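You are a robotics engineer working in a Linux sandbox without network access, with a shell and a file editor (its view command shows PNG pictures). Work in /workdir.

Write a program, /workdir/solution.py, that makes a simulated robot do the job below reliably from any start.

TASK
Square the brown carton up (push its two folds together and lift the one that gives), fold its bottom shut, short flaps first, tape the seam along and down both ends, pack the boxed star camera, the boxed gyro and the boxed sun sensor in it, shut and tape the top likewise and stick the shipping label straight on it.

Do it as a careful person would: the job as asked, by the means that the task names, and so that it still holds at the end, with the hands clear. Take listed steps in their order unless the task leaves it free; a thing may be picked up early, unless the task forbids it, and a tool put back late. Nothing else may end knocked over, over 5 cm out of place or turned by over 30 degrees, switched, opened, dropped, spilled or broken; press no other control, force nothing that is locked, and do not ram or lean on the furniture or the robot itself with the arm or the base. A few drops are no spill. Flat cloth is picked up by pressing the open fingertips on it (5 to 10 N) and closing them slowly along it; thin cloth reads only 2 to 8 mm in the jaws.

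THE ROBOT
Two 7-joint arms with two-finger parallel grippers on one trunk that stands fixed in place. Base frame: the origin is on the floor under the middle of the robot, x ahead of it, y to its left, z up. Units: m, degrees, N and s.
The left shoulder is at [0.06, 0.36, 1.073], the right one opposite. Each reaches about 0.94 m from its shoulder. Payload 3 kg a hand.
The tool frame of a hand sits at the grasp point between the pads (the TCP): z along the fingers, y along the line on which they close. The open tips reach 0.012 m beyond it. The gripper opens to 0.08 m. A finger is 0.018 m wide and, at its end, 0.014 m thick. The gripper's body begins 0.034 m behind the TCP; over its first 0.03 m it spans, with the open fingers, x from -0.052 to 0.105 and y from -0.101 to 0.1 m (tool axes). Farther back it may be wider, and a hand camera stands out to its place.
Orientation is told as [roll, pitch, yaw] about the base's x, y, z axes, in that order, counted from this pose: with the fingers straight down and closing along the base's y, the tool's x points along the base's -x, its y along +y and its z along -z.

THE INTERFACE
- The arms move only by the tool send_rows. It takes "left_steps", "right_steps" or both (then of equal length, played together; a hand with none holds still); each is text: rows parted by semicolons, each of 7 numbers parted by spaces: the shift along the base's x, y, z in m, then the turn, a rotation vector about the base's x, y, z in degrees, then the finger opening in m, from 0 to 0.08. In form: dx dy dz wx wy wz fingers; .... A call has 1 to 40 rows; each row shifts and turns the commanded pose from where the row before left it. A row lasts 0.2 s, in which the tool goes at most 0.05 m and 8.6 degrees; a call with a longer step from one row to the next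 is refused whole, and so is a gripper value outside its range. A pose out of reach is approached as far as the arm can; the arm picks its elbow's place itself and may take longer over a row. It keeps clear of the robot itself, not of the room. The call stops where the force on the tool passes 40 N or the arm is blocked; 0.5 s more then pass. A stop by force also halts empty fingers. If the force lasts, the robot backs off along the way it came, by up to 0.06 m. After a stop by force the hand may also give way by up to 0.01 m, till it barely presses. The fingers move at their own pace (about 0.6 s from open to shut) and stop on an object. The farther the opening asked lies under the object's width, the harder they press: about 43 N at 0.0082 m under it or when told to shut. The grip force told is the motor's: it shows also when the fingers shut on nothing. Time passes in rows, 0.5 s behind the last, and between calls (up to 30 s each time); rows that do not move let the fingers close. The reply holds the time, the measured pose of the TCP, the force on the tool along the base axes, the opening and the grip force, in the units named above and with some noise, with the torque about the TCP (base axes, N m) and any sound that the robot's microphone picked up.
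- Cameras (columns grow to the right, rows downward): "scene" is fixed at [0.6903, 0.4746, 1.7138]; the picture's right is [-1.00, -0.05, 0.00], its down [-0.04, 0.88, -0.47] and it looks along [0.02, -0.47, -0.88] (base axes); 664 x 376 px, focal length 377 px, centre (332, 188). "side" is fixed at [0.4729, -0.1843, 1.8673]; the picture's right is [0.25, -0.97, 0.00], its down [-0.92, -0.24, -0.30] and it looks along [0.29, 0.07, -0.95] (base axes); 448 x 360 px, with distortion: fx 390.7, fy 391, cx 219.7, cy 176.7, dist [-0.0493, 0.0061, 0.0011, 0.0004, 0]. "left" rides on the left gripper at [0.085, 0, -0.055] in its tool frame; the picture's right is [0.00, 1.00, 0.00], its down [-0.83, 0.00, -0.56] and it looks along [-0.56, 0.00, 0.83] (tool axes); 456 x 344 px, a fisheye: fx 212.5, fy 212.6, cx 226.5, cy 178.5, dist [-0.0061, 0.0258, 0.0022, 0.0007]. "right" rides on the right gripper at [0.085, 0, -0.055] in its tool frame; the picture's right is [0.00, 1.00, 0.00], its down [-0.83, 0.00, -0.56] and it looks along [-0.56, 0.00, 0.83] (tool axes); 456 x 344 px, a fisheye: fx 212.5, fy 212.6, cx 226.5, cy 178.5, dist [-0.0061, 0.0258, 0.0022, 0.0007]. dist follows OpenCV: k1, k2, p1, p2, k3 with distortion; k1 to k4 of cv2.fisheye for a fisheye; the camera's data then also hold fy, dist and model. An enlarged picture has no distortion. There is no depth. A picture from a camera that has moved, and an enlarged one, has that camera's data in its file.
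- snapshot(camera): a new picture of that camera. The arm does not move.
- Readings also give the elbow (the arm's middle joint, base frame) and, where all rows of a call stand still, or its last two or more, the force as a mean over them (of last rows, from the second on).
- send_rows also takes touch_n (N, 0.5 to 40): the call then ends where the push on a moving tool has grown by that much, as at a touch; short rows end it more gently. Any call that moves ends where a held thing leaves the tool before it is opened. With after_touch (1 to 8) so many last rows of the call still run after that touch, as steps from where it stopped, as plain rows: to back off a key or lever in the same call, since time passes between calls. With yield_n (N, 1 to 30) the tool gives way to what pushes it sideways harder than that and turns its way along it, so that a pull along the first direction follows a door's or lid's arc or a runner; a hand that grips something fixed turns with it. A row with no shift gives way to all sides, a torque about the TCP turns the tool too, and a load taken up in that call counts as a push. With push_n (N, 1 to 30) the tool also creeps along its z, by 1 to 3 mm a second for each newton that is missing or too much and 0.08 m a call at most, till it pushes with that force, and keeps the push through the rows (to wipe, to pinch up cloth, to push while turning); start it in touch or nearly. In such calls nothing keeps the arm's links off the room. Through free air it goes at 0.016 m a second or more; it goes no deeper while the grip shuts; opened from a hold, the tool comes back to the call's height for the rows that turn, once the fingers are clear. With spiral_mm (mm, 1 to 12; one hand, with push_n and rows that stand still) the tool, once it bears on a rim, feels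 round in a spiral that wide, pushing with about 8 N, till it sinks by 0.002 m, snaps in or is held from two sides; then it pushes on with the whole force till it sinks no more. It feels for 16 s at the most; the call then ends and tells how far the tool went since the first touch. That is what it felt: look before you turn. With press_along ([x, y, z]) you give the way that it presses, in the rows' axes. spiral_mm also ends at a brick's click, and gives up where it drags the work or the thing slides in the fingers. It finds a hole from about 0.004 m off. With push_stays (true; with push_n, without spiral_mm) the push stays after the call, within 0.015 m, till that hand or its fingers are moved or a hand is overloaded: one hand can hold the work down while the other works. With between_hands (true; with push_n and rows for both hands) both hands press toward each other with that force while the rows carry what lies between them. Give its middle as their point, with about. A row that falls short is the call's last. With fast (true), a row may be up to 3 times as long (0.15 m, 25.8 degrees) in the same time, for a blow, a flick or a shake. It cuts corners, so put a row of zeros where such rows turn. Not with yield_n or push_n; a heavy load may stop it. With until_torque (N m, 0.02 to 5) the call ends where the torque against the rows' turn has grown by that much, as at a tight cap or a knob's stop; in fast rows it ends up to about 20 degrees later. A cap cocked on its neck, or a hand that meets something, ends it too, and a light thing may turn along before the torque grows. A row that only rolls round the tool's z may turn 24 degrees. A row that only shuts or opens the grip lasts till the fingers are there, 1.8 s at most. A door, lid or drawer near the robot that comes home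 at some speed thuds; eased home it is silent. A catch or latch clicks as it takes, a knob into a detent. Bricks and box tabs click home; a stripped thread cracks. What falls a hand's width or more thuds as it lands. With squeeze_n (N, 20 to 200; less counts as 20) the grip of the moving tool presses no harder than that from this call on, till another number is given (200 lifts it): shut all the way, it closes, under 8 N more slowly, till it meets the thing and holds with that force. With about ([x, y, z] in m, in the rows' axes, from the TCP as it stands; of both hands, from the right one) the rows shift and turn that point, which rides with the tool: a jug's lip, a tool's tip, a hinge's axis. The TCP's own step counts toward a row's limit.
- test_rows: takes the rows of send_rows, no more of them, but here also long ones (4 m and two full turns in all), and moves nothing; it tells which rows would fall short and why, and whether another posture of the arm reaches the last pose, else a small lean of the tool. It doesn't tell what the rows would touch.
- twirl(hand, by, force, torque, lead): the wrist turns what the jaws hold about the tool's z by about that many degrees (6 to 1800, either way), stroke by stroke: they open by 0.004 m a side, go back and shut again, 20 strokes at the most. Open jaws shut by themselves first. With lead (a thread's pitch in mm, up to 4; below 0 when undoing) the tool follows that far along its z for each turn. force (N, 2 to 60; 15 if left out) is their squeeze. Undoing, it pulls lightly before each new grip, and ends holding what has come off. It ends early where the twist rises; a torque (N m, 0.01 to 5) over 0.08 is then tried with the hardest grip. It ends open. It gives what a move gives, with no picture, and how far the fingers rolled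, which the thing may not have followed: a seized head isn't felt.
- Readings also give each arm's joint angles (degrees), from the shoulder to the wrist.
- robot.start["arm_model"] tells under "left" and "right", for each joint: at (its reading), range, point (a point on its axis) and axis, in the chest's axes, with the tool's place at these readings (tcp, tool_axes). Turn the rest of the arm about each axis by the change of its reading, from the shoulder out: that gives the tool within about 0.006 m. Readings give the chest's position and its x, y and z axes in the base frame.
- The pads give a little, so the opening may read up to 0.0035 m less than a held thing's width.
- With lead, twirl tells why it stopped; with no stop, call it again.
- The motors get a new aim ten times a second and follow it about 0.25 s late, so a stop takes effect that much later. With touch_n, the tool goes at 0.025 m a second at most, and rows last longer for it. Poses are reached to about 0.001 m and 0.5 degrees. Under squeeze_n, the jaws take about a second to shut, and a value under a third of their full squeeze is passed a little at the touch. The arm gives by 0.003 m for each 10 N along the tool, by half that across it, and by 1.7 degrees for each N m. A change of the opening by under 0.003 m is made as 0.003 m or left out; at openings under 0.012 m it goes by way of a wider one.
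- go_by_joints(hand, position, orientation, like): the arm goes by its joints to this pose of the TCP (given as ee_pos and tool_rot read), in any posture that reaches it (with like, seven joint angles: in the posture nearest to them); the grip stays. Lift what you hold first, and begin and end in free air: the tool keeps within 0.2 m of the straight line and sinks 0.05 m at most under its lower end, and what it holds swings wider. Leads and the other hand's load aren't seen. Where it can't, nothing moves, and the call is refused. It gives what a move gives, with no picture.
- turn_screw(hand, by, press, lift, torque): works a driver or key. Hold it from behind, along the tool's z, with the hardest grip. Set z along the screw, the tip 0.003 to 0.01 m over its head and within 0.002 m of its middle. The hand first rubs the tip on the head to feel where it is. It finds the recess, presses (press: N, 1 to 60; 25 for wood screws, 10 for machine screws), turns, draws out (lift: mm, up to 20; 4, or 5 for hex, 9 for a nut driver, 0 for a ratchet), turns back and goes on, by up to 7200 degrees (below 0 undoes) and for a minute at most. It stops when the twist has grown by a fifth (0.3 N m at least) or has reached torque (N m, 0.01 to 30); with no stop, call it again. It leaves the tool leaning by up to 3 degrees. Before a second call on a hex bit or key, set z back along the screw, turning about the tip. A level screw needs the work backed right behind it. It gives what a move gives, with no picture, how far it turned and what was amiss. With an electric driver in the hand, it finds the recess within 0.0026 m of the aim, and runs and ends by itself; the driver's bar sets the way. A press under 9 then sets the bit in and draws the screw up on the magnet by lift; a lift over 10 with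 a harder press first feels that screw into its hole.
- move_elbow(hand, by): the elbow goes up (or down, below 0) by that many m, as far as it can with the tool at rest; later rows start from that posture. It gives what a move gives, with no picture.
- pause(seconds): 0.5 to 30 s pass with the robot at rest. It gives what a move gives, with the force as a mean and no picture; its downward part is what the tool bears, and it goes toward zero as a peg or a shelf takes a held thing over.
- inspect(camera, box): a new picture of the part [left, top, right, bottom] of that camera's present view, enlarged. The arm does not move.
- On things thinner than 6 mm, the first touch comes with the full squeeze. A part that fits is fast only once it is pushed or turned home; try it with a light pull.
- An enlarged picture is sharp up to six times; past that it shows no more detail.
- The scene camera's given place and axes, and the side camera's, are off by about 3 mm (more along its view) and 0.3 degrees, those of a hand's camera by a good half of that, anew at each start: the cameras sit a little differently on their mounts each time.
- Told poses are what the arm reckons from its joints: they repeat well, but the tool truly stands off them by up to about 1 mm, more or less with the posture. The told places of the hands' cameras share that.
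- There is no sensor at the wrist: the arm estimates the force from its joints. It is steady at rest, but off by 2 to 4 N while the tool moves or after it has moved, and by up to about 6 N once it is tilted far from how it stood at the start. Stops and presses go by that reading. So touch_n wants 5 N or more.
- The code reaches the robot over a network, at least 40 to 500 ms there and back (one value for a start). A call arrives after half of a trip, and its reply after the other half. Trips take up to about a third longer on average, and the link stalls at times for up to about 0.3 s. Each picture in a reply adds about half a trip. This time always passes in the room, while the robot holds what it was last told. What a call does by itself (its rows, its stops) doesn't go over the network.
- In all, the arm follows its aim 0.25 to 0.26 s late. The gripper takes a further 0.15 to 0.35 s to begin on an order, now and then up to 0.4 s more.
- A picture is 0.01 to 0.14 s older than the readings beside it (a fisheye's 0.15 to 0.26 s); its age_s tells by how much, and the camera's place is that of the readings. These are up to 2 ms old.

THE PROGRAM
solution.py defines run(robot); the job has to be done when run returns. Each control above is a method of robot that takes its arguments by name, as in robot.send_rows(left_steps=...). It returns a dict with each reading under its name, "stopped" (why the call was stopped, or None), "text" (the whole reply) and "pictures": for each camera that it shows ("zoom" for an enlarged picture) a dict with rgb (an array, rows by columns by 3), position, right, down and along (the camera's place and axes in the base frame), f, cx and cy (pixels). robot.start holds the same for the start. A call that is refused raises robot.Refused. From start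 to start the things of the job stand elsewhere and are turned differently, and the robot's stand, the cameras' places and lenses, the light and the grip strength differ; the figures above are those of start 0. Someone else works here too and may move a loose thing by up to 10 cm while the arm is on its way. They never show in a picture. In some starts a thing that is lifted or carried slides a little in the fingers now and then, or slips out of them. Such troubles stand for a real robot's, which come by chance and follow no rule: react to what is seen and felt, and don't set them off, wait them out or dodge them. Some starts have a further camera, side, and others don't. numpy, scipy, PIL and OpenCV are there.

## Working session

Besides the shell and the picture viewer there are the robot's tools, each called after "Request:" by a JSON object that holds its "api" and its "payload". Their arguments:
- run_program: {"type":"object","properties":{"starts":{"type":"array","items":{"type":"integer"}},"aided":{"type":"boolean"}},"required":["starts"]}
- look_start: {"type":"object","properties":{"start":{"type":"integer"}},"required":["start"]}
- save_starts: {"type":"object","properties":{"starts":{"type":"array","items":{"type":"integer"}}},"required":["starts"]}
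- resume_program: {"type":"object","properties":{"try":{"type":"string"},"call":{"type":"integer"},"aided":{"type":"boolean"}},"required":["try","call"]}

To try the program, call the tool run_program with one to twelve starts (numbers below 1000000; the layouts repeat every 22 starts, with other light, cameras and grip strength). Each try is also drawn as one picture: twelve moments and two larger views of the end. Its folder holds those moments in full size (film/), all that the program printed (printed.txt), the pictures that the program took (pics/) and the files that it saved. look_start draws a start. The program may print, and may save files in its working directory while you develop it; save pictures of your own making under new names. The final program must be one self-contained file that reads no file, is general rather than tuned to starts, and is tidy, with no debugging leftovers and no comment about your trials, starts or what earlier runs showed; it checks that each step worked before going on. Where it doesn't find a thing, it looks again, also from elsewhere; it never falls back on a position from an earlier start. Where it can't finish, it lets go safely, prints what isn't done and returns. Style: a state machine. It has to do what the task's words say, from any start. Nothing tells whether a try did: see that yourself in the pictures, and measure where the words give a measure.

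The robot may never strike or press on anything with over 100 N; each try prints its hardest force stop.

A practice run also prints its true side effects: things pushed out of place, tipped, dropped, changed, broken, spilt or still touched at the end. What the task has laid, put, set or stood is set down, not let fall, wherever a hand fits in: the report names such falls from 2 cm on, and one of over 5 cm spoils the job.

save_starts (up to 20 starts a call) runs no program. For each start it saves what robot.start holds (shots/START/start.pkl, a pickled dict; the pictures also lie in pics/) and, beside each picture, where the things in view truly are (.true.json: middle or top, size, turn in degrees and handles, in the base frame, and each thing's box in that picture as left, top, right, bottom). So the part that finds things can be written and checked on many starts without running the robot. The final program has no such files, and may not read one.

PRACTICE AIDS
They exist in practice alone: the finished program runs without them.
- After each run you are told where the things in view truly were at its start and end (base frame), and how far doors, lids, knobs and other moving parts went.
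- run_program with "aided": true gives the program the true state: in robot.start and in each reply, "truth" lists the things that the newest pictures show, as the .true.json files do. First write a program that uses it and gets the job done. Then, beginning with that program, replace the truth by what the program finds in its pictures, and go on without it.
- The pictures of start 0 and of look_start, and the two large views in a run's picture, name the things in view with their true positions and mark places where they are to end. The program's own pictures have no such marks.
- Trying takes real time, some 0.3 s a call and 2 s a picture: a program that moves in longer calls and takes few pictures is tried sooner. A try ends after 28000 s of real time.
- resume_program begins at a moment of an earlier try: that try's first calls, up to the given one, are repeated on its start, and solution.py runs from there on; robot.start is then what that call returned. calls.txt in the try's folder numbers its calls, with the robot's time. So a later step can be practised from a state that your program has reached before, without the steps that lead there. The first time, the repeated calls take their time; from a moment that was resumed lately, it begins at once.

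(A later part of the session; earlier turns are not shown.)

```bash
cd /workdir; sed -n 292,612p src/6_job.py
```

```text
            x = vec(TAPE_X, y, TAPE_TURN, 0, 90, 90, 90, 90)
            carton, far_hand = standing_blocks("top", x), hand_points([taping_pose(*placed(x, RIM["top"]), -0.14, -0.05, 30)])
            return min(clearance(gun, carton), clearance(skin(feeder), carton) - 0.08, clearance(far_hand, self.blocks("leaflet")),
                       0.03) - 0.05 * abs(y + 0.03)

        self.tape_y = max(np.arange(-0.05, 0.031, 0.01), key=room_at)

    def work_room(self):
        room = [upending_room(self.upend_y), turning_room((TAPE_X, self.tape_y, 0)), turning_room(PACKING_PLACE)]
        if self.form == "flat":
            room += [squaring_room(self.work_y), sliding_room(self.carton, self.work_y)]
        return np.vstack(room)

    def needed_room(self):
        return np.vstack([self.work_room()] + [self.gun_room(x) for x in self.gun_places()])

    def gun_places(self):
        """Where the gun belongs and where it lies."""
        return [x for x in (self.gun_home, self.places["tape gun"]) if x is not None]

    @staticmethod
    def gun_room(x):
        return np.vstack([skin(gun_blocks(x), 0.03), low_points(solo("right", gun_grip(x, 0.05)))])

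    def gun_spot(self):
        """The nearest place for the gun that is out of the work's way, if possible without moving a box."""
        gun, arm = self.places["tape gun"], self.body.arms["right"]
        room = self.work_room()
        room = room[room[:, 1] < self.work_y - 0.1]
        if clearance(room, gun_blocks(gun)) > 0.008:
            return gun

        def cost(x):
            points = self.gun_room(x)
            return np.linalg.norm(x[:2] - gun[:2]) + sum(0.15 for name in BOXES if clearance(points, self.blocks(name)) < 0.012)

        spots = [vec(x, y, turn, FLAT) for x in np.arange(0.68, 0.81, 0.03) for y in np.arange(0.075 - self.edges["right"], gun[1], 0.02)
                 for turn in {0, gun[2]}]
        for x in sorted(spots, key=cost):
            if clearance(room, gun_blocks(x)) > 0.02 and arm.posture(shifted(gun_grip(x, 0.05), UP * 0.16)) is not None:
                return x
        raise Trouble("there is no room to work")

    def better_moved_now(self, name):
        """Whether a box can be gripped now, but not for packing once the carton stands open."""
        later = self.blocks(*self.places.keys() - {name}) + standing_blocks("top", vec(*PACKING_PLACE, 0, 0, 0, -35, -35))
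        return (self.best_grip(name, packing_grips(name), later) is None
                and self.best_grip(name, moving_grips(name, self.places[name]), self.obstacles(name)) is not None)

    def make_room(self):
        """Move one thing that is in the work's way: first the boxes, then the gun."""
        self.choose_spots()
        gun_spot = self.gun_rest = self.gun_spot()
        needed = np.vstack([self.needed_room(), self.gun_room(gun_spot)])
        work = np.vstack([self.work_room(), self.gun_room(gun_spot)])
        for name in BOXES:
            if clearance(work, self.blocks(name)) < 0.008 or self.better_moved_now(name):
                self.move_box_aside(name, needed)
                return "make_room"
        if gun_spot is self.places["tape gun"]:
            return "square_up"
        self.reach_for_gun()
        self.take_gun()
        self.put_on_table(gun_spot, gun_grip(gun_spot, 0.05))
        return "make_room"

    # ------------------------------------------------------------ states: the carton

    def square_up(self):
        body, before = self.body, self.carton

        def from_now(stages):
            return [stage._replace(opening=max(stage.opening, before[3])) for stage in stages]

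        sliding, opening = from_now(SLIDING), from_now(OPENING)
        self.travel(both_shifted(squaring_step(before, self.work_y, sliding[0]), up=0.14))
        x = self.fit_carton(body.look(*HANDS), self.form, before)
        if x is None or moved(before, x):
            return "survey" if self.form == "flat" else "check_squared"
        x = self.carton = (before + x) / 2
        steps = [squaring_step(x, self.work_y, stage) for stage in sliding]
        body.move([both_shifted(steps[0], up=0.012)], speed=0.15)
        body.move(steps[:2], speed=0.025)
        body.move(squaring_steps(x, self.work_y, sliding[1:5]), speed=0.1)
        body.move(steps[5:], speed=0.02, dwell=1)
        if self.form == "flat" and body.force("left")[1] - body.force("right")[1] < 12:
            raise Trouble("the hands do not feel the carton's folds")
        body.move(squaring_steps(x, self.work_y, opening), speed=0.06, dwell=5)
        body.persist(squaring_steps(x, self.work_y, EASING), speed=0.08)
        body.move([both_shifted(body.aim, up=0.04, outward=0.025)])
        return "check_squared"

    def check_squared(self):
        self.see_carton(("lying", (WORK_X, self.work_y, 0, 78)), ("lying", (WORK_X, self.work_y, 0, 25)),
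                        ("lying", self.carton))
        if self.carton[3] < 8:
            self.form, self.carton[3] = "flat", 2
            return "survey"
        if self.carton[3] < 60:
            return "square_up"
        self.tick_off("squaring")
        return "tip_over"

    def tip_over(self):
        body, tip = self.body, tipping(self.form, self.carton, self.work_y if self.form == "lying" else self.upend_y)
        beside = tipping_step(tip, 0, 0.018)
        self.travel(both_shifted(beside, up=0.1, outward=0.02))
        body.move([beside], speed=0.15)
        body.move([tipping_step(tip, 0, -0.007)], speed=0.03, dwell=1)
        if body.force("left")[1] - body.force("right")[1] < 10:
            raise Trouble("the hands do not feel the carton's walls")
        arc = [tipping_step(tip, share, -0.007, tip.height) for share in np.linspace(0, 1, 7)]
        body.persist(arc + [tipping_step(tip, 1, -0.007, lift=0.008)], speed=0.1, spin=30)
        body.move([tipping_step(tip, 1, -0.007)], speed=0.02)
        body.move([tipping_step(tip, 1, 0.02)], speed=0.05)
        body.move([both_shifted(body.aim, up=0.1, outward=0.04)])
        return "check_tipped"

    def check_tipped(self):
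        before = self.form
        self.see_carton({"lying": ("bottom", (WORK_X, self.work_y, 0, 0, 0, 0, 0, 0)),
                         "bottom": ("on end", (WORK_X + 0.01, self.upend_y, 0)),
                         "on end": ("top", (WORK_X + 0.01, self.upend_y, 90, 0, 0, 0, 0, 0))}[before], (before, self.carton))
        if self.form in (before, "on end"):
            return "tip_over"
        return "fold_short_flaps" if self.form == "bottom" else "spread_flaps"

    def fold_short_flaps(self):
        body, step = self.body, partial(short_flap_step, *self.rim())
        self.travel(both_shifted(step(0, 0.045, 30, 0.04), up=0.07))
        down = [step(angle, 0.045, 30) for angle in range(60, 91, 15)] + [
            step(*stage) for stage in ((105, 0.045, 25), (120, 0.045, 17), (135, 0.044, 10), (150, 0.042, 3), (166, 0.04, 0))]
        body.move([step(0, 0.045, 30, 0.02)] + [step(angle, 0.045, 30) for angle in range(0, 60, 15)], speed=0.08)
        body.move(down, speed=0.06, dwell=20)
        body.move(down[::-1], speed=0.08)
        body.move([both_shifted(body.aim, up=0.1, outward=0.1)])
        self.carton[4:6] = 90
        self.see_carton()
        if min(self.carton[4:6]) < 60:
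            raise Trouble("a short flap has sprung back")
        return "turn_for_taping"

    def drag(self, hand, short, to):
        """Pinch a flap and draw the carton to another place and turn."""
        body, x = self.body, self.carton
        angle, grip = (x[4], 0.04) if short else (np.clip(x[7], -15, 5), OPEN)
        way = [flap_pinch(placed(at, RIM[self.form])[0], at[2], short, angle, 0.0) for at in np.linspace(x[:3], to, 9)]
        self.travel({OTHER[hand]: self.parked(OTHER[hand])})
        self.travel({hand: shifted(way[0], way[0].R[:, 2] * -0.06, grip)})
        body.move(solo(hand, gripping(way[0], grip)), speed=0.1)
        body.set_grip(hand, 0.0)
        body.move(solo(hand, *way), speed=0.1)
        body.set_grip(hand, grip)
        body.move(solo(hand, shifted(way[-1], way[-1].R[:, 2] * -0.06, grip)))
        self.see_carton((self.form, (*to, *x[3:])))
        if np.linalg.norm(self.carton[:2] - to[:2]) > 0.015 or abs(self.carton[2] - to[2]) > 4:
            raise Trouble("the carton has not followed the hand")

    def turn_for_taping(self):
        self.drag("right", False, vec(TAPE_X, self.tape_y, TAPE_TURN))
        return "fold_long_flaps"

    def fold_long_flaps(self):
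        body, step = self.body, partial(long_flap_step, *self.rim())
        first = min(*self.carton[6:8], 0)
        tilt = 30 - 0.7 * first
        self.travel(both_shifted(step(first, 0.06, tilt, 0.03), up=0.07))
        body.move([step(first, 0.06, tilt, 0.015)], speed=0.12)
        inward = [step(first * 0.55, 0.06, 30 - 0.42 * first)] + [step(angle, 0.05, 30 + max(0, angle - 15) / 6) for angle in (0, 15, 30, 45)]
        down = [step(angle, 0.05, 40) for angle in (60, 75, 90, 97)]
        body.move(inward + down, speed=0.05, dwell=25)
        body.move(down[::-1] + [step(45, 0.05, 40), step(30, 0.05, 40)], speed=0.08)
        self.carton[6:8] = 52
        self.see_carton()
        if min(self.carton[6:8]) < 38:
            raise Trouble("a long flap has sprung back")
        return "tape"

    def raise_gun(self, pose):
        """Pick the gun up and hold it ready for taping; tell how it has slipped on the way."""
        self.take_gun()
        self.travel({"right": pose})
        self.body.keep_posture("right", TAPE_POSTURE)
        slip = self.gun_slip()
        if slip is None or not is_small(slip, 0.004, 7):
            raise Trouble("the tape gun has slid in the fingers")
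        return slip

    def tape(self):
        body, (top, M) = self.body, self.rim(SHUT)
        across, seam = M[:, 0], M[:, 1]

        def beside_seam(up, out=0.0):
            return touching(top + across * (0.055 + out) + seam * 0.032 + UP * up, UP, leaning(across, -40), OPEN)

        def roll(hold, *stations, **how):
            touched = body.move([{"left": hold, "right": making_up_for(taping_pose(top, M, *at), slip)} for at in stations], **how)
            if body.pose("right").grip > 0.027:
                raise Trouble("the tape gun has caught on the carton")
            return touched

        self.reach_for_gun()
        body.keep_posture("right", GUN_POSTURE)
        hold, shut = shutting(top, M, 90, 0.007), [shutting(top, M, angle) for angle in (38, 50, 58, 66, 74, 82, 90)]
        self.travel({"left": shifted(shutting(top, M, 45), UP * 0.08)})
        body.move(solo("left", shut[0]))
        body.move(solo("left", *shut, hold), speed=0.017, dwell=2)
        try:
            slip = self.raise_gun(taping_pose(top - across * 0.16, M, -0.15, -0.01, 30))
        except Trouble:
            body.move(solo("left", *shut[::-1]), speed=0.03)
            raise
        roll(hold, (-0.147, -0.05, 30), (-0.14, -0.05, 30), speed=0.15)
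        if not roll(hold, (-0.112, -0.05, 30), touch=5):
            raise Trouble("the gun does not feel the carton")
        held = slipped(body.pose("right"), slip)
        wall = (held.p + held.R @ GUN_ROLLER - top) @ seam
        roll(hold, (wall + 0.004, -0.05, 30), speed=0.02, dwell=2)
        roll(hold, (wall + 0.004, -0.016, 30), speed=0.03)
        roll(hold, (wall - 0.003, -0.008, 30), (wall - 0.003, 0.008, 30), (wall + 0.006, 0.015, 28), speed=0.03)
        roll(hold, (-0.104, 0.014, 25), (-0.1, 0.003, 22), speed=0.02)
        roll(hold, (-0.06, 0.003, 15), (0, 0.003, 5), speed=0.05)
        body.move(solo("left", shifted(hold, UP * 0.045), shifted(hold, UP * 0.055 + across * 0.12), beside_seam(0.05, 0.05), beside_seam(0.01)))
        hold = beside_seam(-0.009)
        roll(hold, (0, 0.003, 5), speed=0.02)
        roll(hold, (0.05, 0.002, -25), (0.085, 0.001, -55), (0.104, 0, -70), speed=0.08, spin=35)
        roll(hold, (0.114, 0.011, -74), (0.128, 0.008, -78), (0.135, -0.003, -82), (0.134, -0.014, -85), speed=0.03)
        roll(hold, (0.119, -0.014, -85), speed=0.02)
        roll(hold, (0.119, -0.055, -85), speed=0.03)
        roll(hold, (0.12, -0.055, -45), speed=0.1, spin=25)
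        for along, angle in ((0.123, -35), (0.123, -31), (0.123, -27)):
            roll(hold, (along, -0.055, angle), speed=0.05, dwell=1)
            if "snap" in body.heard:
                break
        roll(hold, (0.16, -0.048, -35), speed=0.06)
        body.move([{"left": beside_seam(0.03), "right": taping_pose(top - across * 0.14, M, 0.16, -0.03, -35)},
                   {"left": beside_seam(0.09, 0.15), "right": taping_pose(top - across * 0.17, M, 0.04, -0.03, -45)}], speed=0.2)
        self.carton[4:8] = 90
        return "put_gun_back"

    def put_gun_back(self):
        spot = self.gun_home if self.form == "top" else self.gun_rest
        if not self.grasp and moved(self.places["tape gun"], spot):
            self.reach_for_gun()
            self.take_gun()
        if self.grasp:
            self.put_on_table(spot, gun_grip(spot, 0.05))
        return "check_tape"

    def check_tape(self):
        pictures = self.see_carton()
        top = self.rim(SHUT)[0]
        pictures += self.look_from({hand: looking(top + eye, top - UP * 0.03) for hand, eye in TAPE_EYES.items()})
        far_end, seam, near_end = taped_shares(pictures, *self.rim(SHUT))
        if seam < 0.65 or min(far_end, near_end) < 0.4:
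            return "tape"
        self.tick_off(self.form)
        return "tip_over" if self.form == "bottom" else "take_label"

    def spread_flaps(self):
        """Bend the long flaps outward, to make room for the hand."""
        body, step = self.body, partial(long_flap_step, *self.rim(), inside=True)
        first = max(*self.carton[6:8], 0)
        self.travel(both_shifted(step(first, 0.055, 20, 0.016), up=0.045))
        body.move([step(first, 0.055, 20, 0.016)], speed=0.08)
        body.move([step(angle, 0.055, 20) for angle in (-20, -40, -55, -65)], speed=0.04, dwell=20)
        body.move([step(-45, 0.055, 20), step(-30, 0.06, 20)], speed=0.06)
        body.move([both_shifted(body.aim, up=0.06)])
        self.carton[6:8] = -35
        self.see_carton()
        if max(self.carton[6:8]) > -22:
            raise Trouble("a long flap has sprung back")
        return "turn_for_packing"

    # ------------------------------------------------------------ states: packing

    def turn_for_packing(self):
        self.drag("left", True, PACKING_PLACE)
        return "pack"

    def packed_place(self, name):
        way, (rim, M) = PACKING[name], self.rim()
        return vec(*(rim + M[:, 0] * way.across)[:2], self.carton[2] + 90 * way.long_grip, FLAT, FLOOR + way.floor)

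    def pack(self):
        body, name = self.body, self.to_do[0]
        grip = self.take_box(name, packing_grips(name))
        if grip is None:
            self.move_box_aside(name, self.needed_room())
            return "pack"
        way = PACKING[name]
        pose = box_grip(name, self.packed_place(name), -self.rim()[1][:, 0], way.lean, way.overhang, 0.0)
        self.travel({grip.hand: raised(pose, 0.975)})
        body.move(solo(grip.hand, shifted(pose, UP * 0.1)), speed=0.15)
        self.set_down(pose, OPEN if way.long_grip else 0.07)
        body.move(solo(grip.hand, raised(body.aim[grip.hand], 0.975)), speed=0.12)
        self.see_packed(name, body.look(grip.hand))
        return self.after_packing(name)

    def after_packing(self, name):
        self.tick_off(name)
        if name == "gyro":
            return "push_gyro_to_wall"
        self.see_carton()
        return "pack" if self.to_do[0] in BOXES else "fold_short_flaps"

    def see_packed(self, name, pictures):
        if find(name, pictures, near=[self.packed_place(name)]) is None:
            raise Trouble(f"the {name} is not seen in the carton")

    def is_in_carton(self, name):
        rim, M = self.rim()
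        picture, = self.look_from({"left": looking(rim + vec(-0.05, 0.02, 0.28), rim), "right": self.parked("right")})[:1]
        return any(np.all(np.abs((np.r_[spot, 0] - rim) @ M)[:2] < (HALF_WIDTH, HALF_LENGTH))
                   for spot in picture.spots(BOXES[name].colour, 0.05, 6e-4))

    def push_gyro_to_wall(self):
        body, hand, (rim, M) = self.body, "right", self.rim()
        foot = vec(*rim[:2], FLOOR + 0.036)

        def at(back, up=0.0):
```

```bash
cd /workdir; cat src/3_things.py
```

```text
# ---------------------------------------------------------------- the things on the table

Box = namedtuple("Box", "colour size")
BOXES = {"gyro": Box("blue", vec(0.075, 0.052, 0.04)), "sun sensor": Box("yellow", vec(0.07, 0.045, 0.032)),
         "star camera": Box("green", vec(0.095, 0.052, 0.042))}
HALF_LENGTH, HALF_WIDTH, CARD, FLAP = 0.11, 0.075, 0.0035, 0.075
HALF_TUBE = 0.1265
RIM = {"bottom": TABLE + 0.1735, "top": TABLE + 0.0995}
FEEDER_TOP, LABEL_HEIGHT = TABLE + 0.075, RIM["top"] + 0.006
LABEL_THIRD, LABEL_HALF_WIDTH = 0.038, 0.038
GUN_HUB = vec(0.036, 0.0085, 0)
FLAT, ON_SIDE, ON_END = range(3)
UPSIDE_DOWN, ON_ROLL, ON_ROLLER = range(1, 4)
GUN_STANCES = [(np.eye(3), 0.028), (rot_x(180), 0.028), (rot_x(-90) @ rot_z(-20.9), 0.049), (rot_x(90) @ rot_z(6.4), 0.045)]
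LOOSE_THINGS = ("tape gun", "label feeder", *BOXES)
CIRCLE = np.array([vec(cos(a), sin(a), 0) for a in range(0, 360, 15)])


def placed(x, height=TABLE):
    """Origin and axes of a thing whose parameters begin with x, y and turn."""
    return vec(x[0], x[1], height), rot_z(x[2])


def box_size(name, x):
    """Length, width and height of the box as it lies. x: middle, turn, stance, and the height that it stands at."""
    return BOXES[name].size[[[0, 1, 2], [0, 2, 1], [1, 2, 0]][int(x[3])]]


def box_blocks(name, x):
    size = box_size(name, x)
    return [block(*placed(x, x[4]), size * (-0.5, -0.5, 0), size * (0.5, 0.5, 1))]


def box_shape(name, x):
    return [(BOXES[name].colour, corners(box_blocks(name, x)[0]))]


def gun_frame(x):
    """Origin and axes of the gun, which has its nose toward x and its side plate at z = 0. x: middle, turn, stance."""
    stance, height = GUN_STANCES[int(x[3])]
    middle, M = placed(x, TABLE + height)
    return middle - M @ stance @ UP * 0.028, M @ stance


def gun_blocks(x):
    return [block(*gun_frame(x), *span) for span in (
        ((-0.153, -0.028, 0.013), (-0.026, -0.006, 0.045)), ((-0.002, -0.046, 0), (0.074, 0.063, 0.056)),
        ((-0.018, -0.03, 0), (0.09, 0.047, 0.056)), ((-0.04, -0.063, 0), (0.154, -0.005, 0.056)))]


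def prism(frame, outline, *heights):
    return frame[0] + np.vstack([outline + UP * z for z in heights]) @ frame[1].T


def gun_shape(x):
    frame = gun_frame(x)
    return [("red", corners(gun_blocks(x)[0])), (None, prism(frame, GUN_HUB + CIRCLE * 0.054, 0.005, 0.053)),
            ("red", prism(frame, GUN_HUB + CIRCLE * 0.037, 0.056))]


def fallen_gun_shape(x):
    frame, (handle, (_, roll), hub) = gun_frame(x), gun_shape(x)
    plate = np.array([(-0.038, 0.026, 0), (0.065, 0.024, 0), (0.148, -0.048, 0), (0.14, -0.054, 0), (-0.038, -0.028, 0)])
    tape = np.array([(0.083, 0.035, 0), (0.131, -0.055, 0)])
    return Solid([handle, hub, ("card", roll), ("red", prism(frame, GUN_HUB + CIRCLE * 0.037, 0.004)),
                  (None, prism(frame, plate, -0.002)), ("card", prism(frame, tape, 0.005, 0.053)),
                  ("card", prism(frame, vec(0.141, -0.049, 0) + CIRCLE[::3] * 0.012, 0.005, 0.053))])


def label_corners(origin, M):
    """The flat label, with its barcode end toward -x of these axes."""
    half = vec(1.5 * LABEL_THIRD, LABEL_HALF_WIDTH, 0)
    return corners(block(origin, M, -half, half))


def feeder_blocks(x):
    return [block(*placed(x), (-0.03, -0.06, 0), (0.085, 0.06, 0.074)),
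            block(*placed(x), (-0.057, -0.038, 0.07), (0, 0.038, 0.075))]


def feeder_shape(x):
    label = placed(x, FEEDER_TOP)
    return [("dark", corners(feeder_blocks(x)[0])), (None, label_corners(*label)),
            ("red", corners(block(*label, (-0.0115, -0.0335, 0), (0.0045, 0.0335, 0))))]


def leaflet_plane(x):
    origin, M = placed(x, TABLE + 0.133)
    return origin, M @ rot_y(36)


def leaflet_blocks(x):
    return [block(*leaflet_plane(x), (-0.005, -0.21, -0.165), (0.01, 0.21, 0.165))]


def leaflet_shape(x):
    return [("card", corners(block(*leaflet_plane(x), (0, low, -0.148), (0, high, -0.078))))
            for low, high in ((0.06, 0.145), (-0.153, -0.052))]


def tube_ring(x):
    """The four folds of the carton lying on a long wall (middle x[:2]), opened from flat by the angle x[3]."""
    origin, M = placed(x)
    half = M[:, 1] * (HALF_LENGTH + CARD * sin(x[3]))
    rise = 2 * HALF_WIDTH * (UP * sin(x[3]) - M[:, 1] * cos(x[3])) + UP * 2 * CARD
    return np.array([origin - half, origin + half, origin + half + rise, origin - half + rise])


def tube_shape(x):
    ring, along = tube_ring(x), rot_z(x[2])[:, 0] * HALF_TUBE
    return [("card", np.vstack([ring[[i - 1, i]] + along, ring[[i - 1, i]] - along])) for i in range(4)]


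def tube_blocks(x):
    origin, M = placed(x)
    ring = (tube_ring(x) - origin) @ M
    return [block(origin, M, ring.min(0) - (HALF_TUBE, 0, 0), ring.max(0) + (HALF_TUBE, 0, 0))]


def on_end_blocks(x):
    """The carton standing on a short wall (walls' middle x[:2]), its open end toward -x of its axes."""
    return [block(*placed(x), (-HALF_TUBE, -HALF_WIDTH - CARD, 0), (0.058, HALF_WIDTH + CARD, 2 * (HALF_LENGTH + CARD)))]


def on_end_shape(x):
    return [("card", corners(on_end_blocks(x)[0]))]


def standing_shape(end, x):
    """The carton with this end up. x: middle, turn, shear, and how far the short and the long flaps lean in.

    The seam runs along y of its axes; of each pair of flaps, the one on the positive side comes first.
    """
    rim, M = placed(x, RIM[end])
    seam, across = M[:, 1], rot_z(x[2] + x[3])[:, 0]
    ring = np.array([i * (HALF_LENGTH + CARD) * seam + j * (HALF_WIDTH + CARD) * across for i in (-1, 1) for j in (-1, 1)])
    parts = [np.vstack([ring + rim + UP * CARD, ring + placed(x)[0]])]
    for lean, side in zip(x[4:6], (1, -1)):
        edge = rim + side * (HALF_LENGTH + CARD / 2) * seam + np.outer((-1, 1), across * HALF_WIDTH)
        parts.append(np.vstack([edge, edge + FLAP * (UP * cos(lean) - side * seam * sin(lean))]))
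    for lean, side in zip(x[6:8], (1, -1)):
        edge = rim + UP * CARD + side * (HALF_WIDTH + CARD / 2) * across + np.outer((-1, 1), seam * HALF_LENGTH)
        parts.append(np.vstack([edge, edge + FLAP * (UP * cos(lean) - side * M[:, 0] * sin(lean))]))
    return [("card", points) for points in parts]


def standing_blocks(end, x):
    origin, M = placed(x)
    parts = [(points - origin) @ M for _, points in standing_shape(end, x)]
    return [block(origin, M, points.min(0), points.max(0)) for points in parts]


def label_on(x):
    """Where the label lies on the shut carton. Its place and turn on the top follow the carton's own parameters."""
    middle, M = placed(x)
    return vec(*(middle + M[:, :2] @ x[8:10])[:2], x[2] - 90 + x[10])


def labelled_shape(x):
    return standing_shape("top", x) + [("paper", label_corners(*placed(label_on(x), LABEL_HEIGHT)))]


Model = namedtuple("Model", "shape blocks steps stiffness", defaults=[1])
MODELS = {"tape gun": Model(gun_shape, gun_blocks, (0.01, 0.01, 6, 0)),
          "label feeder": Model(feeder_shape, feeder_blocks, (0.008, 0.008, 8)),
          "leaflet": Model(leaflet_shape, leaflet_blocks, (0.01, 0.02, 5)),
          **{name: Model(partial(box_shape, name), partial(box_blocks, name), (0.01, 0.01, 15, 0, 0)) for name in BOXES},
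          "flat": Model(tube_shape, tube_blocks, (0.015, 0.015, 6, 0)),
          "lying": Model(tube_shape, tube_blocks, (0.01, 0.01, 4, 8)),
          "on end": Model(on_end_shape, on_end_blocks, (0.01, 0.01, 4)),
          **{end: Model(partial(standing_shape, end), partial(standing_blocks, end), (0.008, 0.008, 4, 2, 12, 12, 12, 12),
                        vec(1, 1, 1, 1, 35, 35, 35, 35)) for end in RIM},
          "labelled": Model(labelled_shape, partial(standing_blocks, "top"), (0.008, 0.008, 4, 2, 0, 0, 0, 0, 0.01, 0.01, 6))}


def spots_in(pictures, hidden, colour, height, *areas):
    return distinct([spot for p in pictures for spot in p.spots(colour, height, *areas, hidden=hidden)[:3]])


def first_guesses(name, pictures, hidden):
    """For each place where the thing's colour shows, some parameters to start a fit from."""
    spots = partial(spots_in, pictures, hidden)
    if name in BOXES:
        colour, size = BOXES[name]
        return [[(*spot, turn, FLAT, TABLE) for turn in (0, 45, 90, 135)] for spot in spots(colour, size[2] * 0.8, 6e-4)]
    if name == "tape gun":
        return [[(*(spot - rot_z(turn)[:2] @ GUN_HUB), turn, FLAT) for turn in range(-180, 180, 30)]
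                for spot in spots("red", 0.05, 2.5e-3)]
    if name == "label feeder":
        return [[(*spot, turn) for turn in range(-180, 180, 45)] for spot in spots("red", FEEDER_TOP - TABLE, 3e-4, 2e-3)]
    if name == "leaflet":
        return [[(*(spot + (0.067, side)), 0)] for spot in spots("card", 0.04, 2e-3, 0.012) for side in (0.1, -0.1)]
    return [[(*(spot + 0.075 * rot_z(turn)[:2, 1]), turn, 2) for turn in (0, -30, 30)] for spot in spots("card", 0.01, 0.03)]


def find(name, pictures, hidden=(), decoys=(), near=None):
    """Parameters of the thing, or of the carton in this form, from a fit near a place or anywhere; None if unseen."""
    groups = first_guesses(name, pictures, hidden) if near is None else [near]
    shape, _, steps, stiffness = MODELS[name]
    fits = [fit(pictures, shape, guesses, steps, hidden, decoys, stiffness) for guesses in groups]
    if name == "leaflet":
        return best_fit([f for f in fits if f.x[0] > 0.9 and abs(f.x[2]) < 40], 0.5, 0.2)
    return best_fit(fits, 0.7 if name in LOOSE_THINGS else 0.85 if name == "labelled" else 0.9)


def find_fallen(name, pictures, hidden, decoys):
    """Parameters of a box or of the gun, whichever way up it lies; None if unseen."""
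    if name in BOXES:
        shape, groups = MODELS[name].shape, [[(*guess[:3], stance, TABLE) for guess in group]
                                             for group in first_guesses(name, pictures, hidden) for stance in range(3)]
    else:
        rolls = spots_in(pictures, [*hidden, *decoys], "card", 0.05, 1e-3, 0.03)
        reds = spots_in(pictures, hidden, "red", 0.03, 3e-4)
        turns = [(roll, heading(roll - red)) for roll in rolls for red in reds if 0.05 < np.linalg.norm(roll - red) < 0.25]
        shape, groups = fallen_gun_shape, [[(*(roll - rot_z(turn)[:2, 0] * 0.05), turn + change, stance) for change in (-25, 0, 25)]
                                           for roll, turn in turns[:6] for stance in range(4)]
    return best_fit([fit(pictures, shape, guesses, MODELS[name].steps, hidden, decoys) for guesses in groups], 0.55, 0.3)


def lies_at(name, x, picture):
    """Whether the picture from the hand that grips a thing shows it in this place."""
    if name in BOXES:
        seen = fit([picture], MODELS[name].shape, [x], MODELS[name].steps)
        return seen.match > 0.7 and np.linalg.norm(seen.x[:2] - x[:2]) < 0.012
    origin, M = placed(x)
    handle, beyond_it = picture.sample(picture.maps["red"], origin + np.array(
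        [[M @ (along, across, 0.045) for across in np.linspace(-0.022, -0.012, 9)] for along in (-0.05, -0.016)])).mean(1)
    return handle > 0.5 > beyond_it


def distinct(spots, apart=0.04):
    kept = []
    for spot in spots:
        if all(np.linalg.norm(spot - other) > apart for other in kept):
            kept.append(spot)
    return kept


def best_fit(fits, match, seen=0.4):
    """Parameters of the best of the fits that explain the pictures well enough, or None."""
    good = [f for f in fits if f.match > match and f.seen > seen]
    return max(good, key=lambda f: f.match * f.seen).x if good else None


def table_reach(picture, side, hidden):
    """How far the table reaches to this side: up to the first long, straight step into the dark."""
    grid = table_grid(0.54, 0.86, 0.36, 0.84, 0.004) * (1, side, 1)
    shade = np.log(picture.sample(picture.rgb, grid).sum(2) + 10)
    shade = np.ma.masked_where(hits(picture.eye, grid, picture.hidden + hidden), shade)
    steps = shade[4:] - shade[:-4]
    edge = (np.ma.median(steps, axis=1).filled(0) < -0.18) & (steps.count(axis=1) > 12)
    return abs(grid[2 + np.argmax(edge), 0, 1])


def taped_shares(pictures, top, M):
    """How much of the far end, the seam and the near end looks warmer than the card beside it, as tape does."""
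    across, seam = M[:, 0], M[:, 1]
    ends = [(top + seam * side * (HALF_LENGTH + CARD) - np.outer(np.linspace(0.01, 0.04, 12), UP), seam * side)
            for side in (-1, 1)]
    shares = []
    for line, normal in (ends[0], (top + np.outer(np.linspace(-0.1, 0.1, 40), seam), UP), ends[1]):
        taped = np.zeros(len(line), bool)
        for p in pictures:
            if unit(p.eye - line[0]) @ normal > 0.2:
                warmth = p.sample(p.maps["warmth"], line + across * vec(-0.055, 0.055, -0.01, 0.01)[:, None, None])
                taped |= warmth[2:].min(0) > warmth[:2].mean(0) + 0.06
        shares.append(taped.mean())
    return shares
```

```bash
cd /workdir; cat src/5_paths.py; cat mock.py
```

```text
# ---------------------------------------------------------------- how the hands work the carton

WORK_X = 0.66
PACKING_PLACE = vec(0.625, 0, 0)
TAPE_X, TAPE_TURN = 0.643, 72
SHUT = 0.0075
FLOOR = TABLE + 0.005
LABEL_PLACE = vec(-0.03, 0.01, 0)
GUN_GRIP = vec(-0.037, -0.0165, 0.029)
HANDLE_END, GUN_NOSE = vec(-0.132, -0.0165, 0.029), vec(0.15, -0.0165, 0)
GUN_ROLLER = vec(-0.1795, -0.0335, 0)
GUN_POSTURE, TAPE_POSTURE = vec(-22, 45, 32, 82, -27, 63, 15), vec(-37, 64, 54, 79, 55, 53, 92)
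PINCH_SWING, PINCH_TO_CREASE = 32, 0.024
PINCH_POSTURE = vec(-20, 50, 30, 100, -125, 50, 20)

Packing = namedtuple("Packing", "long_grip lean overhang across floor")
PACKING = {"gyro": Packing(False, 28, 0.025, 0.012, 0.0), "sun sensor": Packing(True, 28, 0.0, -0.037, 0.0),
           "star camera": Packing(False, 12, 0.008, 0.02, BOXES["gyro"].size[2])}


def touching(point, normal, R, grip, finger=0):
    """Pose in which the fingertips, or only the one on the given side, touch a face at this point."""
    tip = point + normal * (0.009 * abs(normal @ R[:, 0]) + 0.007 * abs(finger * normal @ R[:, 1]))
    return Pose(tip - R @ vec(0, finger * (grip / 2 + 0.007), 0.012), R, grip)


def back_at(point, R, grip, depth=0.012):
    """Pose with the fingers' side that faces away from the camera at the point."""
    return Pose(point - R @ vec(-0.009, 0, depth), R, grip)


Squaring = namedtuple("Squaring", "opening roll left_tilt right_tilt squeeze lift slid")
SLIDING = [Squaring(2, 0, -22, 22, -0.008, 0, 0), Squaring(2, 0, -22, 22, 0.002, 0, 0), Squaring(2, 0, -22, 22, 0.002, 0, 1),
           Squaring(2, 0, -22, 22, -0.004, 0, 1), Squaring(2, 0, 10, 10, -0.004, 0, 1), Squaring(2, 0, 10, 10, 0.01, 0, 1)]
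OPENING = [Squaring(*stage, 1) for stage in (
    (2, 0, 10, 10, 0.01, 0), (10, 0, 10, 10, 0.01, 0), (30, 0, 10, 15, 0.005, 0), (55, 2, 14, 20, 0.002, 0),
    (90, 15, 28, 20, 0, 0.005), (115, 32, 33, 13, 0, 0.01), (134, 48, 36, 3, 0, 0.01))]
EASING = OPENING[-1:] + [Squaring(*stage, 1) for stage in (
    (115, 30, 35, 13, 0, 0.003), (100, 14, 36, 20, 0, 0), (90, 8, 33, 20, 0, 0), (85, 8, 30, 20, -0.02, 0))]


def squaring_step(x, work_y, stage):
    """The hands on the two folds of the carton that lay at x: it slides, opens, and rolls over its right edge."""
    origin, M = placed(x[:3] + (vec(WORK_X, work_y, 0) - x[:3]) * stage.slid)
    left = M[:, 1]
    edge = origin + left * (0.1 * sin(stage.roll) ** 2 - HALF_LENGTH) + UP * (CARD + stage.lift)
    low = edge + 2 * HALF_LENGTH * (left * cos(stage.roll) + UP * sin(stage.roll))
    rise = stage.opening - stage.roll
    high = edge + 2 * HALF_WIDTH * (UP * sin(rise) - left * cos(rise)) + UP * CARD
    push = unit(high - low) * stage.squeeze
    return {"left": back_at(low + push, leaning(left, -stage.left_tilt), 0.04),
            "right": back_at(high - push, leaning(-left, stage.right_tilt), 0.04, 0.004)}


def squaring_steps(x, work_y, stages, parts=4):
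    return [squaring_step(x, work_y, Squaring(*between))
            for a, b in zip(stages, stages[1:]) for between in np.linspace(a, b, parts + 1)[1:]]


Tipping = namedtuple("Tipping", "half start end turn roll height")


def tipping(form, x, work_y):
    """How both hands, pressing on two walls, turn the carton that is in this form a quarter away from the robot."""
    if form == "lying":
        ring = tube_ring(x)
        return Tipping(HALF_LENGTH + CARD, ring.mean(0), vec(WORK_X, work_y, TABLE + 0.1255), x[2], 35, TABLE + 0.16)
    if form == "bottom":
        return Tipping(HALF_WIDTH + CARD, placed(x, TABLE + 0.126)[0], vec(WORK_X + 0.01, work_y, TABLE + 0.1135),
                       x[2] - 90, 30, TABLE + 0.185)
    origin, M = placed(x, TABLE + 0.1135)
    return Tipping(HALF_WIDTH + CARD, origin - M[:, 0] * 0.025, vec(WORK_X + 0.01, work_y, TABLE + 0.079), x[2], 35,
                   TABLE + 0.175)


def tipping_step(tip, share, gap, height=None, lift=0.0):
    middle = tip.start + (tip.end - tip.start) * share
    middle[2] = (height or middle[2]) + lift
    M = rot_z(tip.turn * (1 - share)) @ rot_y(90 * share - tip.roll)
    return {hand: back_at(middle + M[:, 1] * side * (tip.half + gap), M @ leaning(LEFT * side, -45), 0.03)
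            for hand, side in SIDE.items()}


def short_flap_step(rim, M, angle, radius, tilt, gap=0.0):
    """Each hand's inner finger on the outside of a short flap that leans in by the angle."""
    step = {}
    for hand, side in SIDE.items():
        out = M[:, 1] * side
        normal = out * cos(angle) + UP * sin(angle)
        point = rim + out * HALF_LENGTH + (UP * cos(angle) - out * sin(angle)) * radius + normal * (CARD + gap)
        step[hand] = touching(point, normal, axes_from(-UP * cos(tilt) - out * sin(tilt), M[:, 1]), OPEN, -side)
    return step


def long_flap_step(rim, M, angle, radius, tilt, gap=0.0, inside=False):
    """Each hand's fingertips on the outside or the inside of a long flap that leans in by the angle."""
    step = {}
    for hand, side in SIDE.items():
        out = M[:, 0] * side
        normal = (out * cos(angle) + UP * sin(angle)) * (-1 if inside else 1)
        point = rim + UP * 0.004 + out * HALF_WIDTH + (UP * cos(angle) - out * sin(angle)) * radius
        point += normal * (gap if inside else gap + CARD)
        step[hand] = touching(point, normal, leaning(out, -tilt), 0.06 if inside else OPEN)
    return step


def shutting(top, M, angle, press=0.0):
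    """One fingertip on each long flap near the seam's end, following their arcs so as not to shove the carton."""
    radius, seam = 0.05, M[:, 1]
    up = radius * cos(angle) + CARD * (sin(angle) - 1) - press
    opening = 2 * (HALF_WIDTH - radius * sin(angle) + CARD * cos(angle))
    return touching(top + seam * 0.075 + UP * up, UP, leaning(seam, -30), min(opening, OPEN))


def flap_pinch(rim, turn, short, angle, grip, back=0.0):
    """The fingers astride the middle of the short flap on the seam's positive end, or of the negative long flap."""
    out = rot_z(turn) @ (LEFT if short else -AHEAD)
    hinge = rim + (out * HALF_LENGTH if short else out * HALF_WIDTH + UP * 0.004)
    along, normal = UP * cos(angle) - out * sin(angle), out * cos(angle) + UP * sin(angle)
    return Pose(hinge + normal * CARD / 2 + along * (0.065 + back), axes_from(-along, -normal if short else normal), grip)


def gun_grip(x, grip):
    origin, M = placed(x)
    return Pose(origin + M @ GUN_GRIP, leaning(-M[:, 0]), grip)


def taping_pose(top, M, along, up, angle):
    """The gun's roller at this place on the seam's plane, with the gun's nose swung forward by the angle."""
    nose, side = M[:, 1] * sin(angle) - UP * cos(angle), -M[:, 1] * cos(angle) - UP * sin(angle)
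    R = np.column_stack([-nose, side, np.cross(-nose, side)])
    return Pose(top + M[:, 1] * along + UP * up - R @ GUN_ROLLER, R, 0.0)


def box_grip(name, x, toward, lean, overhang, grip):
    """The fingers on a box's sides near its top, with its middle behind them by the overhang."""
    return Pose(placed(x, x[4] + box_size(name, x)[2] - 0.006)[0] + toward * overhang, leaning(toward, lean), grip)


class BoxGrip(namedtuple("BoxGrip", "hand turn lean overhang roll")):
    """A way to hold a box: the hand's turn against the box's length, its lean, and its place along the box.

    A hand that is rolled toward one finger reaches farther.
    """

    def width(self, name, x):
        return box_size(name, x)[0 if self.turn % 180 else 1]

    def pose(self, name, x):
        toward, opening = rot_z(x[2] + self.turn)[:, 0], min(self.width(name, x) + 0.022, OPEN)
        return rolled(box_grip(name, x, toward, self.lean, self.overhang, opening), self.roll)

    def way(self, name, x):
        """The poses on the way down to the box. Where it barely fits, one finger goes first and nudges it."""
        pose = self.pose(name, x)
        if pose.grip - self.width(name, x) > 0.008:
            return [shifted(pose, UP * 0.045), pose]
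        across = pose.R[:, 1]
        first = shifted(rolled(pose, 11), UP * 0.018 - across * 0.003)
        return [shifted(first, UP * 0.03 - across * 0.005), shifted(first, across * -0.005), shifted(first, across * 0.005),
                shifted(pose, UP * 0.01 + across * 0.005), shifted(pose, across * 0.0025)]

    def unease(self, name, x):
        return abs(self.lean) / 30 + abs(self.overhang) * 40 + abs(self.roll) / 7 + 3 * (self.width(name, x) > 0.072)


def rolled(pose, angle):
    """The pose tipped so that the finger on the positive side is the higher one."""
    return Pose(pose.p, Rotation.from_rotvec(np.cross(pose.R[:, 1], UP) * angle, degrees=True).as_matrix() @ pose.R, pose.grip)


def packing_grips(name):
    way = PACKING[name]
    return [BoxGrip(hand, turn + 90 * way.long_grip, way.lean, way.overhang, 0) for hand in HANDS for turn in (0, 180)]


def moving_grips(name, x):
    length, width, _ = box_size(name, x)
    spans = {0: length, 180: length, **({90: width, 270: width} if length < OPEN else {})}
    return [BoxGrip(hand, turn, lean, side * (span / 2 - 0.012), roll) for hand in HANDS for turn, span in spans.items()
            for lean in range(-50, 51, 10) for side in (-1, 0, 1) for roll in ((0,) if turn % 180 or lean else (0, -15, 15))]


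def tumbling_grips(name, x):
    """Grips on a top edge of a box that is on its side or end, each with what it becomes once the box is tipped on.

    A box goes from its side to its end, and from its end to lying flat.
    """
    length, width, height = box_size(name, x)
    turns, span = ((0, 180), length) if x[3] == ON_SIDE else ((90, 270), width)
    return {BoxGrip(hand, turn, lean, side * (0.006 - span / 2), 0): BoxGrip(hand, 0, lean - 90 * side, side * (height / 2 - 0.006), 0)
            for hand in HANDS for turn in turns for side, lean in ((1, 55), (-1, -35))}


def gun_top(x):
    """The middle of the roll's upper face, or the highest point of its rim."""
    origin, M = gun_frame(x)
    return origin + M @ (GUN_HUB + UP * 0.028) + UP * (0.054 if x[3] >= ON_ROLL else 0.028)


def toppled(x):
    """Where a gun that stands on edge will lie once it has fallen on its side plate."""
    origin, M = gun_frame(x)
    return vec(*(x[:2] - M[:2, 2] * 0.075), heading(M[:, 0] - M[:, 2] * M[2, 0]), FLAT)


def handle_end(x, side, lean):
    """The fingers on the end of the gun's handle, with the camera toward its nose if the side is positive."""
    origin, M = gun_frame(x)
    return Pose(origin + M @ HANDLE_END - UP * 0.004, leaning(M[:, 0] * side, lean), 0.05)


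def laying_down(x, side, slope):
    """The fingers on the handle's end of a gun that slopes down to its nose, and will lie flat at x."""
    origin, M = gun_frame(x)
    nose = origin + M @ (GUN_NOSE + AHEAD * slope / 4000)
    return Pose(nose + M @ rot_y(slope) @ (HANDLE_END - GUN_NOSE), leaning(M[:, 0] * side, side * 0.6 * slope), 0.0)


def pinching(tip, ahead, pitch, grip):
    """The fingers one above the other with their tips at this place, in a plane that slopes down ahead by the pitch.

    They come from the side within that plane, which keeps the wrist bent.
    """
    R = axes_from(ahead * cos(pitch) - UP * sin(pitch), UP) @ rot_y(PINCH_SWING)
    return Pose(tip - R[:, 2] * 0.012, R, grip)


def peeling(feeder, back, up, grip, pitch=36):
    """The fingers at the label's end that stands out from the feeder."""
    middle, M = placed(feeder, FEEDER_TOP)
    return pinching(middle - M[:, 0] * (0.019 + back) + UP * up, M[:, 0], pitch, grip)


def laying(x, slope, pitch, up=0.0, grip=0.0, back=0.0):
    """The hand that holds the label's near end while the rest slopes down to where it will lie at x."""
    middle, M = placed(x, LABEL_HEIGHT + up)
    ahead = M[:, 0]
    crease = middle + (ahead * 1.5 + (UP * sin(slope) - ahead * cos(slope)) * 2) * LABEL_THIRD
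    return pinching(crease + (UP * sin(pitch) - ahead * cos(pitch)) * (PINCH_TO_CREASE + back), ahead, pitch, grip)


def held_label_shape(pose, x):
    """The label's two free thirds. x: its slip in the fingers, and how far each third bends up from their plane."""
    held = slipped(pose, x[:3])
    across, up, ahead = (held.R @ rot_y(-PINCH_SWING)).T
    edge = held.p + held.R[:, 2] * 0.012 + ahead * PINCH_TO_CREASE + np.outer((-1, 1), across * LABEL_HALF_WIDTH)
    parts = []
    for bend in x[3:]:
        before, edge = edge, edge + (ahead * cos(bend) + up * sin(bend)) * LABEL_THIRD
        parts.append(("paper", np.vstack([before, edge])))
    return parts


def pressing(x, along, up, lean=0):
    """Both fingertips over the label that lies at x."""
    middle, M = placed(x, LABEL_HEIGHT + up)
    return touching(middle + M[:, 0] * along, UP, leaning(M[:, 0], lean), 0.03)


def low_points(steps):
    points = hand_points([pose for step in steps for pose in step.values()])
    return points[points[:, 2] < TABLE + 0.11]


def tipping_room(form, x):
    tip = tipping(form, x, x[1])
    return np.vstack([low_points([tipping_step(tip, share, gap) for share in (0, 1) for gap in (0, 0.02)]), turning_room(x)])


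def squaring_room(work_y):
    """Points that the hands and the carton pass close over the table while it is squared up at this place."""
    x = vec(WORK_X, work_y, 0, 2)
    return np.vstack([low_points(squaring_steps(x, work_y, SLIDING[2:] + OPENING + EASING, 1)), skin(tube_blocks(x)),
                      tipping_room("lying", x + (0, 0, 0, 80))])


def upending_room(upend_y):
    return tipping_room("on end", vec(WORK_X, upend_y, 0))


def turning_room(x):
    return np.vstack([placed(x)[0] + CIRCLE * radius + UP * 0.03 for radius in (0.03, 0.06, 0.09, 0.12, 0.145)])


def sliding_room(x, work_y):
    carton = [tube_blocks(x + (vec(WORK_X, work_y, 0, x[3]) - x) * share)[0] for share in (0, 0.5)]
    return np.vstack([low_points(squaring_steps(x, work_y, SLIDING[:3], 3) + [squaring_step(x, work_y, SLIDING[0])]),
                      skin(carton)])
"""kinematic mock: runs the job with ideal perception, to find bugs and reach problems"""
from pt import *
from q1 import truth_places
import traceback
class Refused(Exception): pass
class Mock:
    Refused=Refused
    def __init__(s,n):
        s.start=pickle.load(open(f'shots/{n}/start.pkl','rb')); s.arm={h:Arm(s.start,h) for h in HANDS}
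        s.q={h:np.array(s.start[h+'_joint angles'],float) for h in HANDS}; s.pose={h:pose_of(s.start,h) for h in HANDS}
        s.t=0; s.calls=0; s.joint=0; s.pics=0; s.job=None; s.worst={}; s.wq={}; s.minroom={}
    def reply(s,stopped=None):
        r=dict(stopped=stopped,text='',t=s.t); s.calls+=1
        for h in HANDS:
            p=s.pose[h]; r[h+'_ee_pos']=list(p.p); r[h+'_tool_rot']=list(Rotation.from_matrix(p.R@FINGERS_DOWN).as_euler('xyz',degrees=True))
            r[h+'_grip_width']=p.grip; r[h+'_joint angles']=list(s.q[h]); r[h+'_force']=[0,15*SIDE[h],0]
        return r
    def send_rows(s,touch_n=None,**k):
        n=0
        for h in HANDS:
            if h+'_steps' not in k: continue
            rows=[list(map(float,r.split())) for r in k[h+'_steps'].split(';')]; n=len(rows); assert n<=40
            P=[]
            for r in rows:
                assert np.linalg.norm(r[:3])<=0.05 and np.linalg.norm(r[3:6])<=8.6 and 0<=r[6]<=0.08,r
                p=s.pose[h]; s.pose[h]=Pose(p.p+r[:3],Rotation.from_rotvec(r[3:6],degrees=True).as_matrix()@p.R,r[6]); P.append(s.pose[h])
                q=s.arm[h].inverse(s.pose[h],s.q[h],ease=1)
                if q is None: print('   !! short',s.job.state,h,s.pose[h].p,s.q[h].round()); q=s.arm[h].posture(s.pose[h]); q=s.q[h] if q is None else q
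                s.q[h]=q; key=(s.job.state,h); st=s.arm[h].strain(q)
                if st>s.worst.get(key,0): s.worst[key]=st; s.wq[key]=q.round().astype(int).tolist()
            j=s.job; B=j.blocks(*[n for n in j.places if not(np.linalg.norm(j.places[n][:2]-s.pose[h].p[:2])<0.06)])
            c=clearance(j.body.swept(h,P[::2]),B)
            if VERB and c<0.005 and j.state!='take_label': print('   close',j.state,h,round(c,3),P[0].p,P[-1].p,[n for n in j.places if clearance(j.body.swept(h,P[::2]),j.blocks(n))<0.005])
            s.minroom[j.state]=min(s.minroom.get(j.state,1),c)
        s.t+=n*0.2+0.9
        if touch_n and touch_n<10:
            return s.reply('the force changed by as much as was asked')
        return s.reply()
    def pause(s,seconds): s.t+=seconds; return s.reply()
    def go_by_joints(s,hand,position,orientation,like):
        p=Pose(np.array(position),Rotation.from_euler('xyz',orientation,degrees=True).as_matrix()@FINGERS_DOWN,s.pose[hand].grip)
        q=s.arm[hand].inverse(p,like,ease=0)
        if q is None: raise Refused('joints')
        path=np.array([s.arm[hand].forward(a)[0] for a in np.linspace(s.q[hand],q,20)]); d=path[-1]-path[0]; u=((path-path[0])@d/(d@d+1e-9)).clip(0,1)
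        dev=np.linalg.norm(path-path[0]-np.outer(u,d),axis=1).max(); sink=min(path[0,2],path[-1,2])-path[:,2].min()
        if dev>0.15 or sink>0.035: print('   joints?',s.job.state,hand,s.q[hand].round(),'->',q.round(),round(dev,3),round(sink,3),'low',path[:,2].min().round(3))
        if VERB: print('   joints',s.job.state,hand,s.q[hand].round(),'->',q.round())
        s.q[hand]=q; s.pose[hand]=p; s.t+=4; s.joint+=1; return s.reply()
class MJob(Job):
    def gun_slip(s): s.body.robot.pics+=1; return np.zeros(3)
    def search(s,*names):
        s.look_from({hand: Pose(place, FINGERS_DOWN, OPEN) for hand, place in SURVEY_PLACES[0].items()})
        s.places.update(s.P); s.carton=s.C; return [None,None]
    def still_there(s,n,p): return True
    def fit_carton(s,p,form,x,wide=False): return x
    def see_packed(s,n,p): return None
    def take(s,name,hand,way,pose,width):
        b=s.body; op=b.pose; b.pose=lambda h: op(h)._replace(grip=width); Job.take(s,name,hand,way,pose,width); del b.pose
        s.log.append(f'{name[:4]}:{hand[0]}{round(np.degrees(np.arcsin(pose.R[2,0])))}'+('L' if width>0.072 else '')+('R' if abs(way[-1].R[2,1])>0.1 else ''))
    def put_on_table(s,x,pose): s.log.append('(%.2f %.2f %d)'%tuple(x[:3])); Job.put_on_table(s,x,pose)
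    def label_slip(s): return np.zeros(3)
    def check_laid(s): s.see_carton(("labelled", np.r_[s.carton[:8], LABEL_PLACE])); return "press_label"
def look(s,*h): s.robot.pics+=len(h); return [None]*len(h)
job.Outline=lambda *a: None
job.lies_at=lambda *a: True
EDGE={0:(.54,.66),5:(.54,.66),14:(.54,.66),19:(.54,.66),4:(.59,.61),17:(.44,.76)}
job.table_reach=lambda p,side,h: EDGE.get(n,(.64,.56))[0 if side>0 else 1]
job.fit=lambda p,shape,g,*a: Fit(np.array(g[0],float),1,1)
job.taped_shares=lambda *a: [1,1,1]
Body.look=look
VERB=len(sys.argv)==2
LEAF={0:(1.077,-.098,-11),1:(1.03,-.025,6),2:(1.01,.065,-16),3:(1.009,.11,-5),4:(1.038,.091,-11),5:(1.026,.047,-17),6:(1.087,.038,-2),7:(1.044,.109,0),8:(1.069,-.045,1),9:(1.003,-.006,-5),10:(1.091,.058,4),11:(1.09,.04,-1),12:(1.03,.08,-2),16:(1.066,-.049,-10),18:(1.057,.053,-8),20:(1.1,.027,-8),21:(1.096,-.034,1)}
for n in map(int,sys.argv[1:]):
    r=Mock(n); j=MJob(r); r.job=j; j.P=truth_places(n); j.C=j.P.pop('lying'); j.log=[]
    j.P['tape gun']=j.P.pop('gun'); j.P['label feeder']=j.P.pop('feeder'); j.P['leaflet']=vec(*LEAF.get(n,(1.1,0,0)))
    t0=time.time()
    while j.state!='done':
        st=j.state; t1=time.time(); j.step()
        if VERB: print(st,round(r.t),'cpu',round(time.time()-t1,1),{h[0]:(round(float(r.worst.get((st,h),0)),1),r.wq.get((st,h)) if r.worst.get((st,h),0)>4 else '') for h in HANDS},round(r.minroom.get(st,1),3))
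    print(n,'last',st,'y',round(j.work_y,2),round(j.tape_y,2),round(j.upend_y,2),'t',round(r.t),'cpu',round(time.time()-t0),' '.join(j.log),{k:round(v*1000) for k,v in r.minroom.items() if v<0.008})
```

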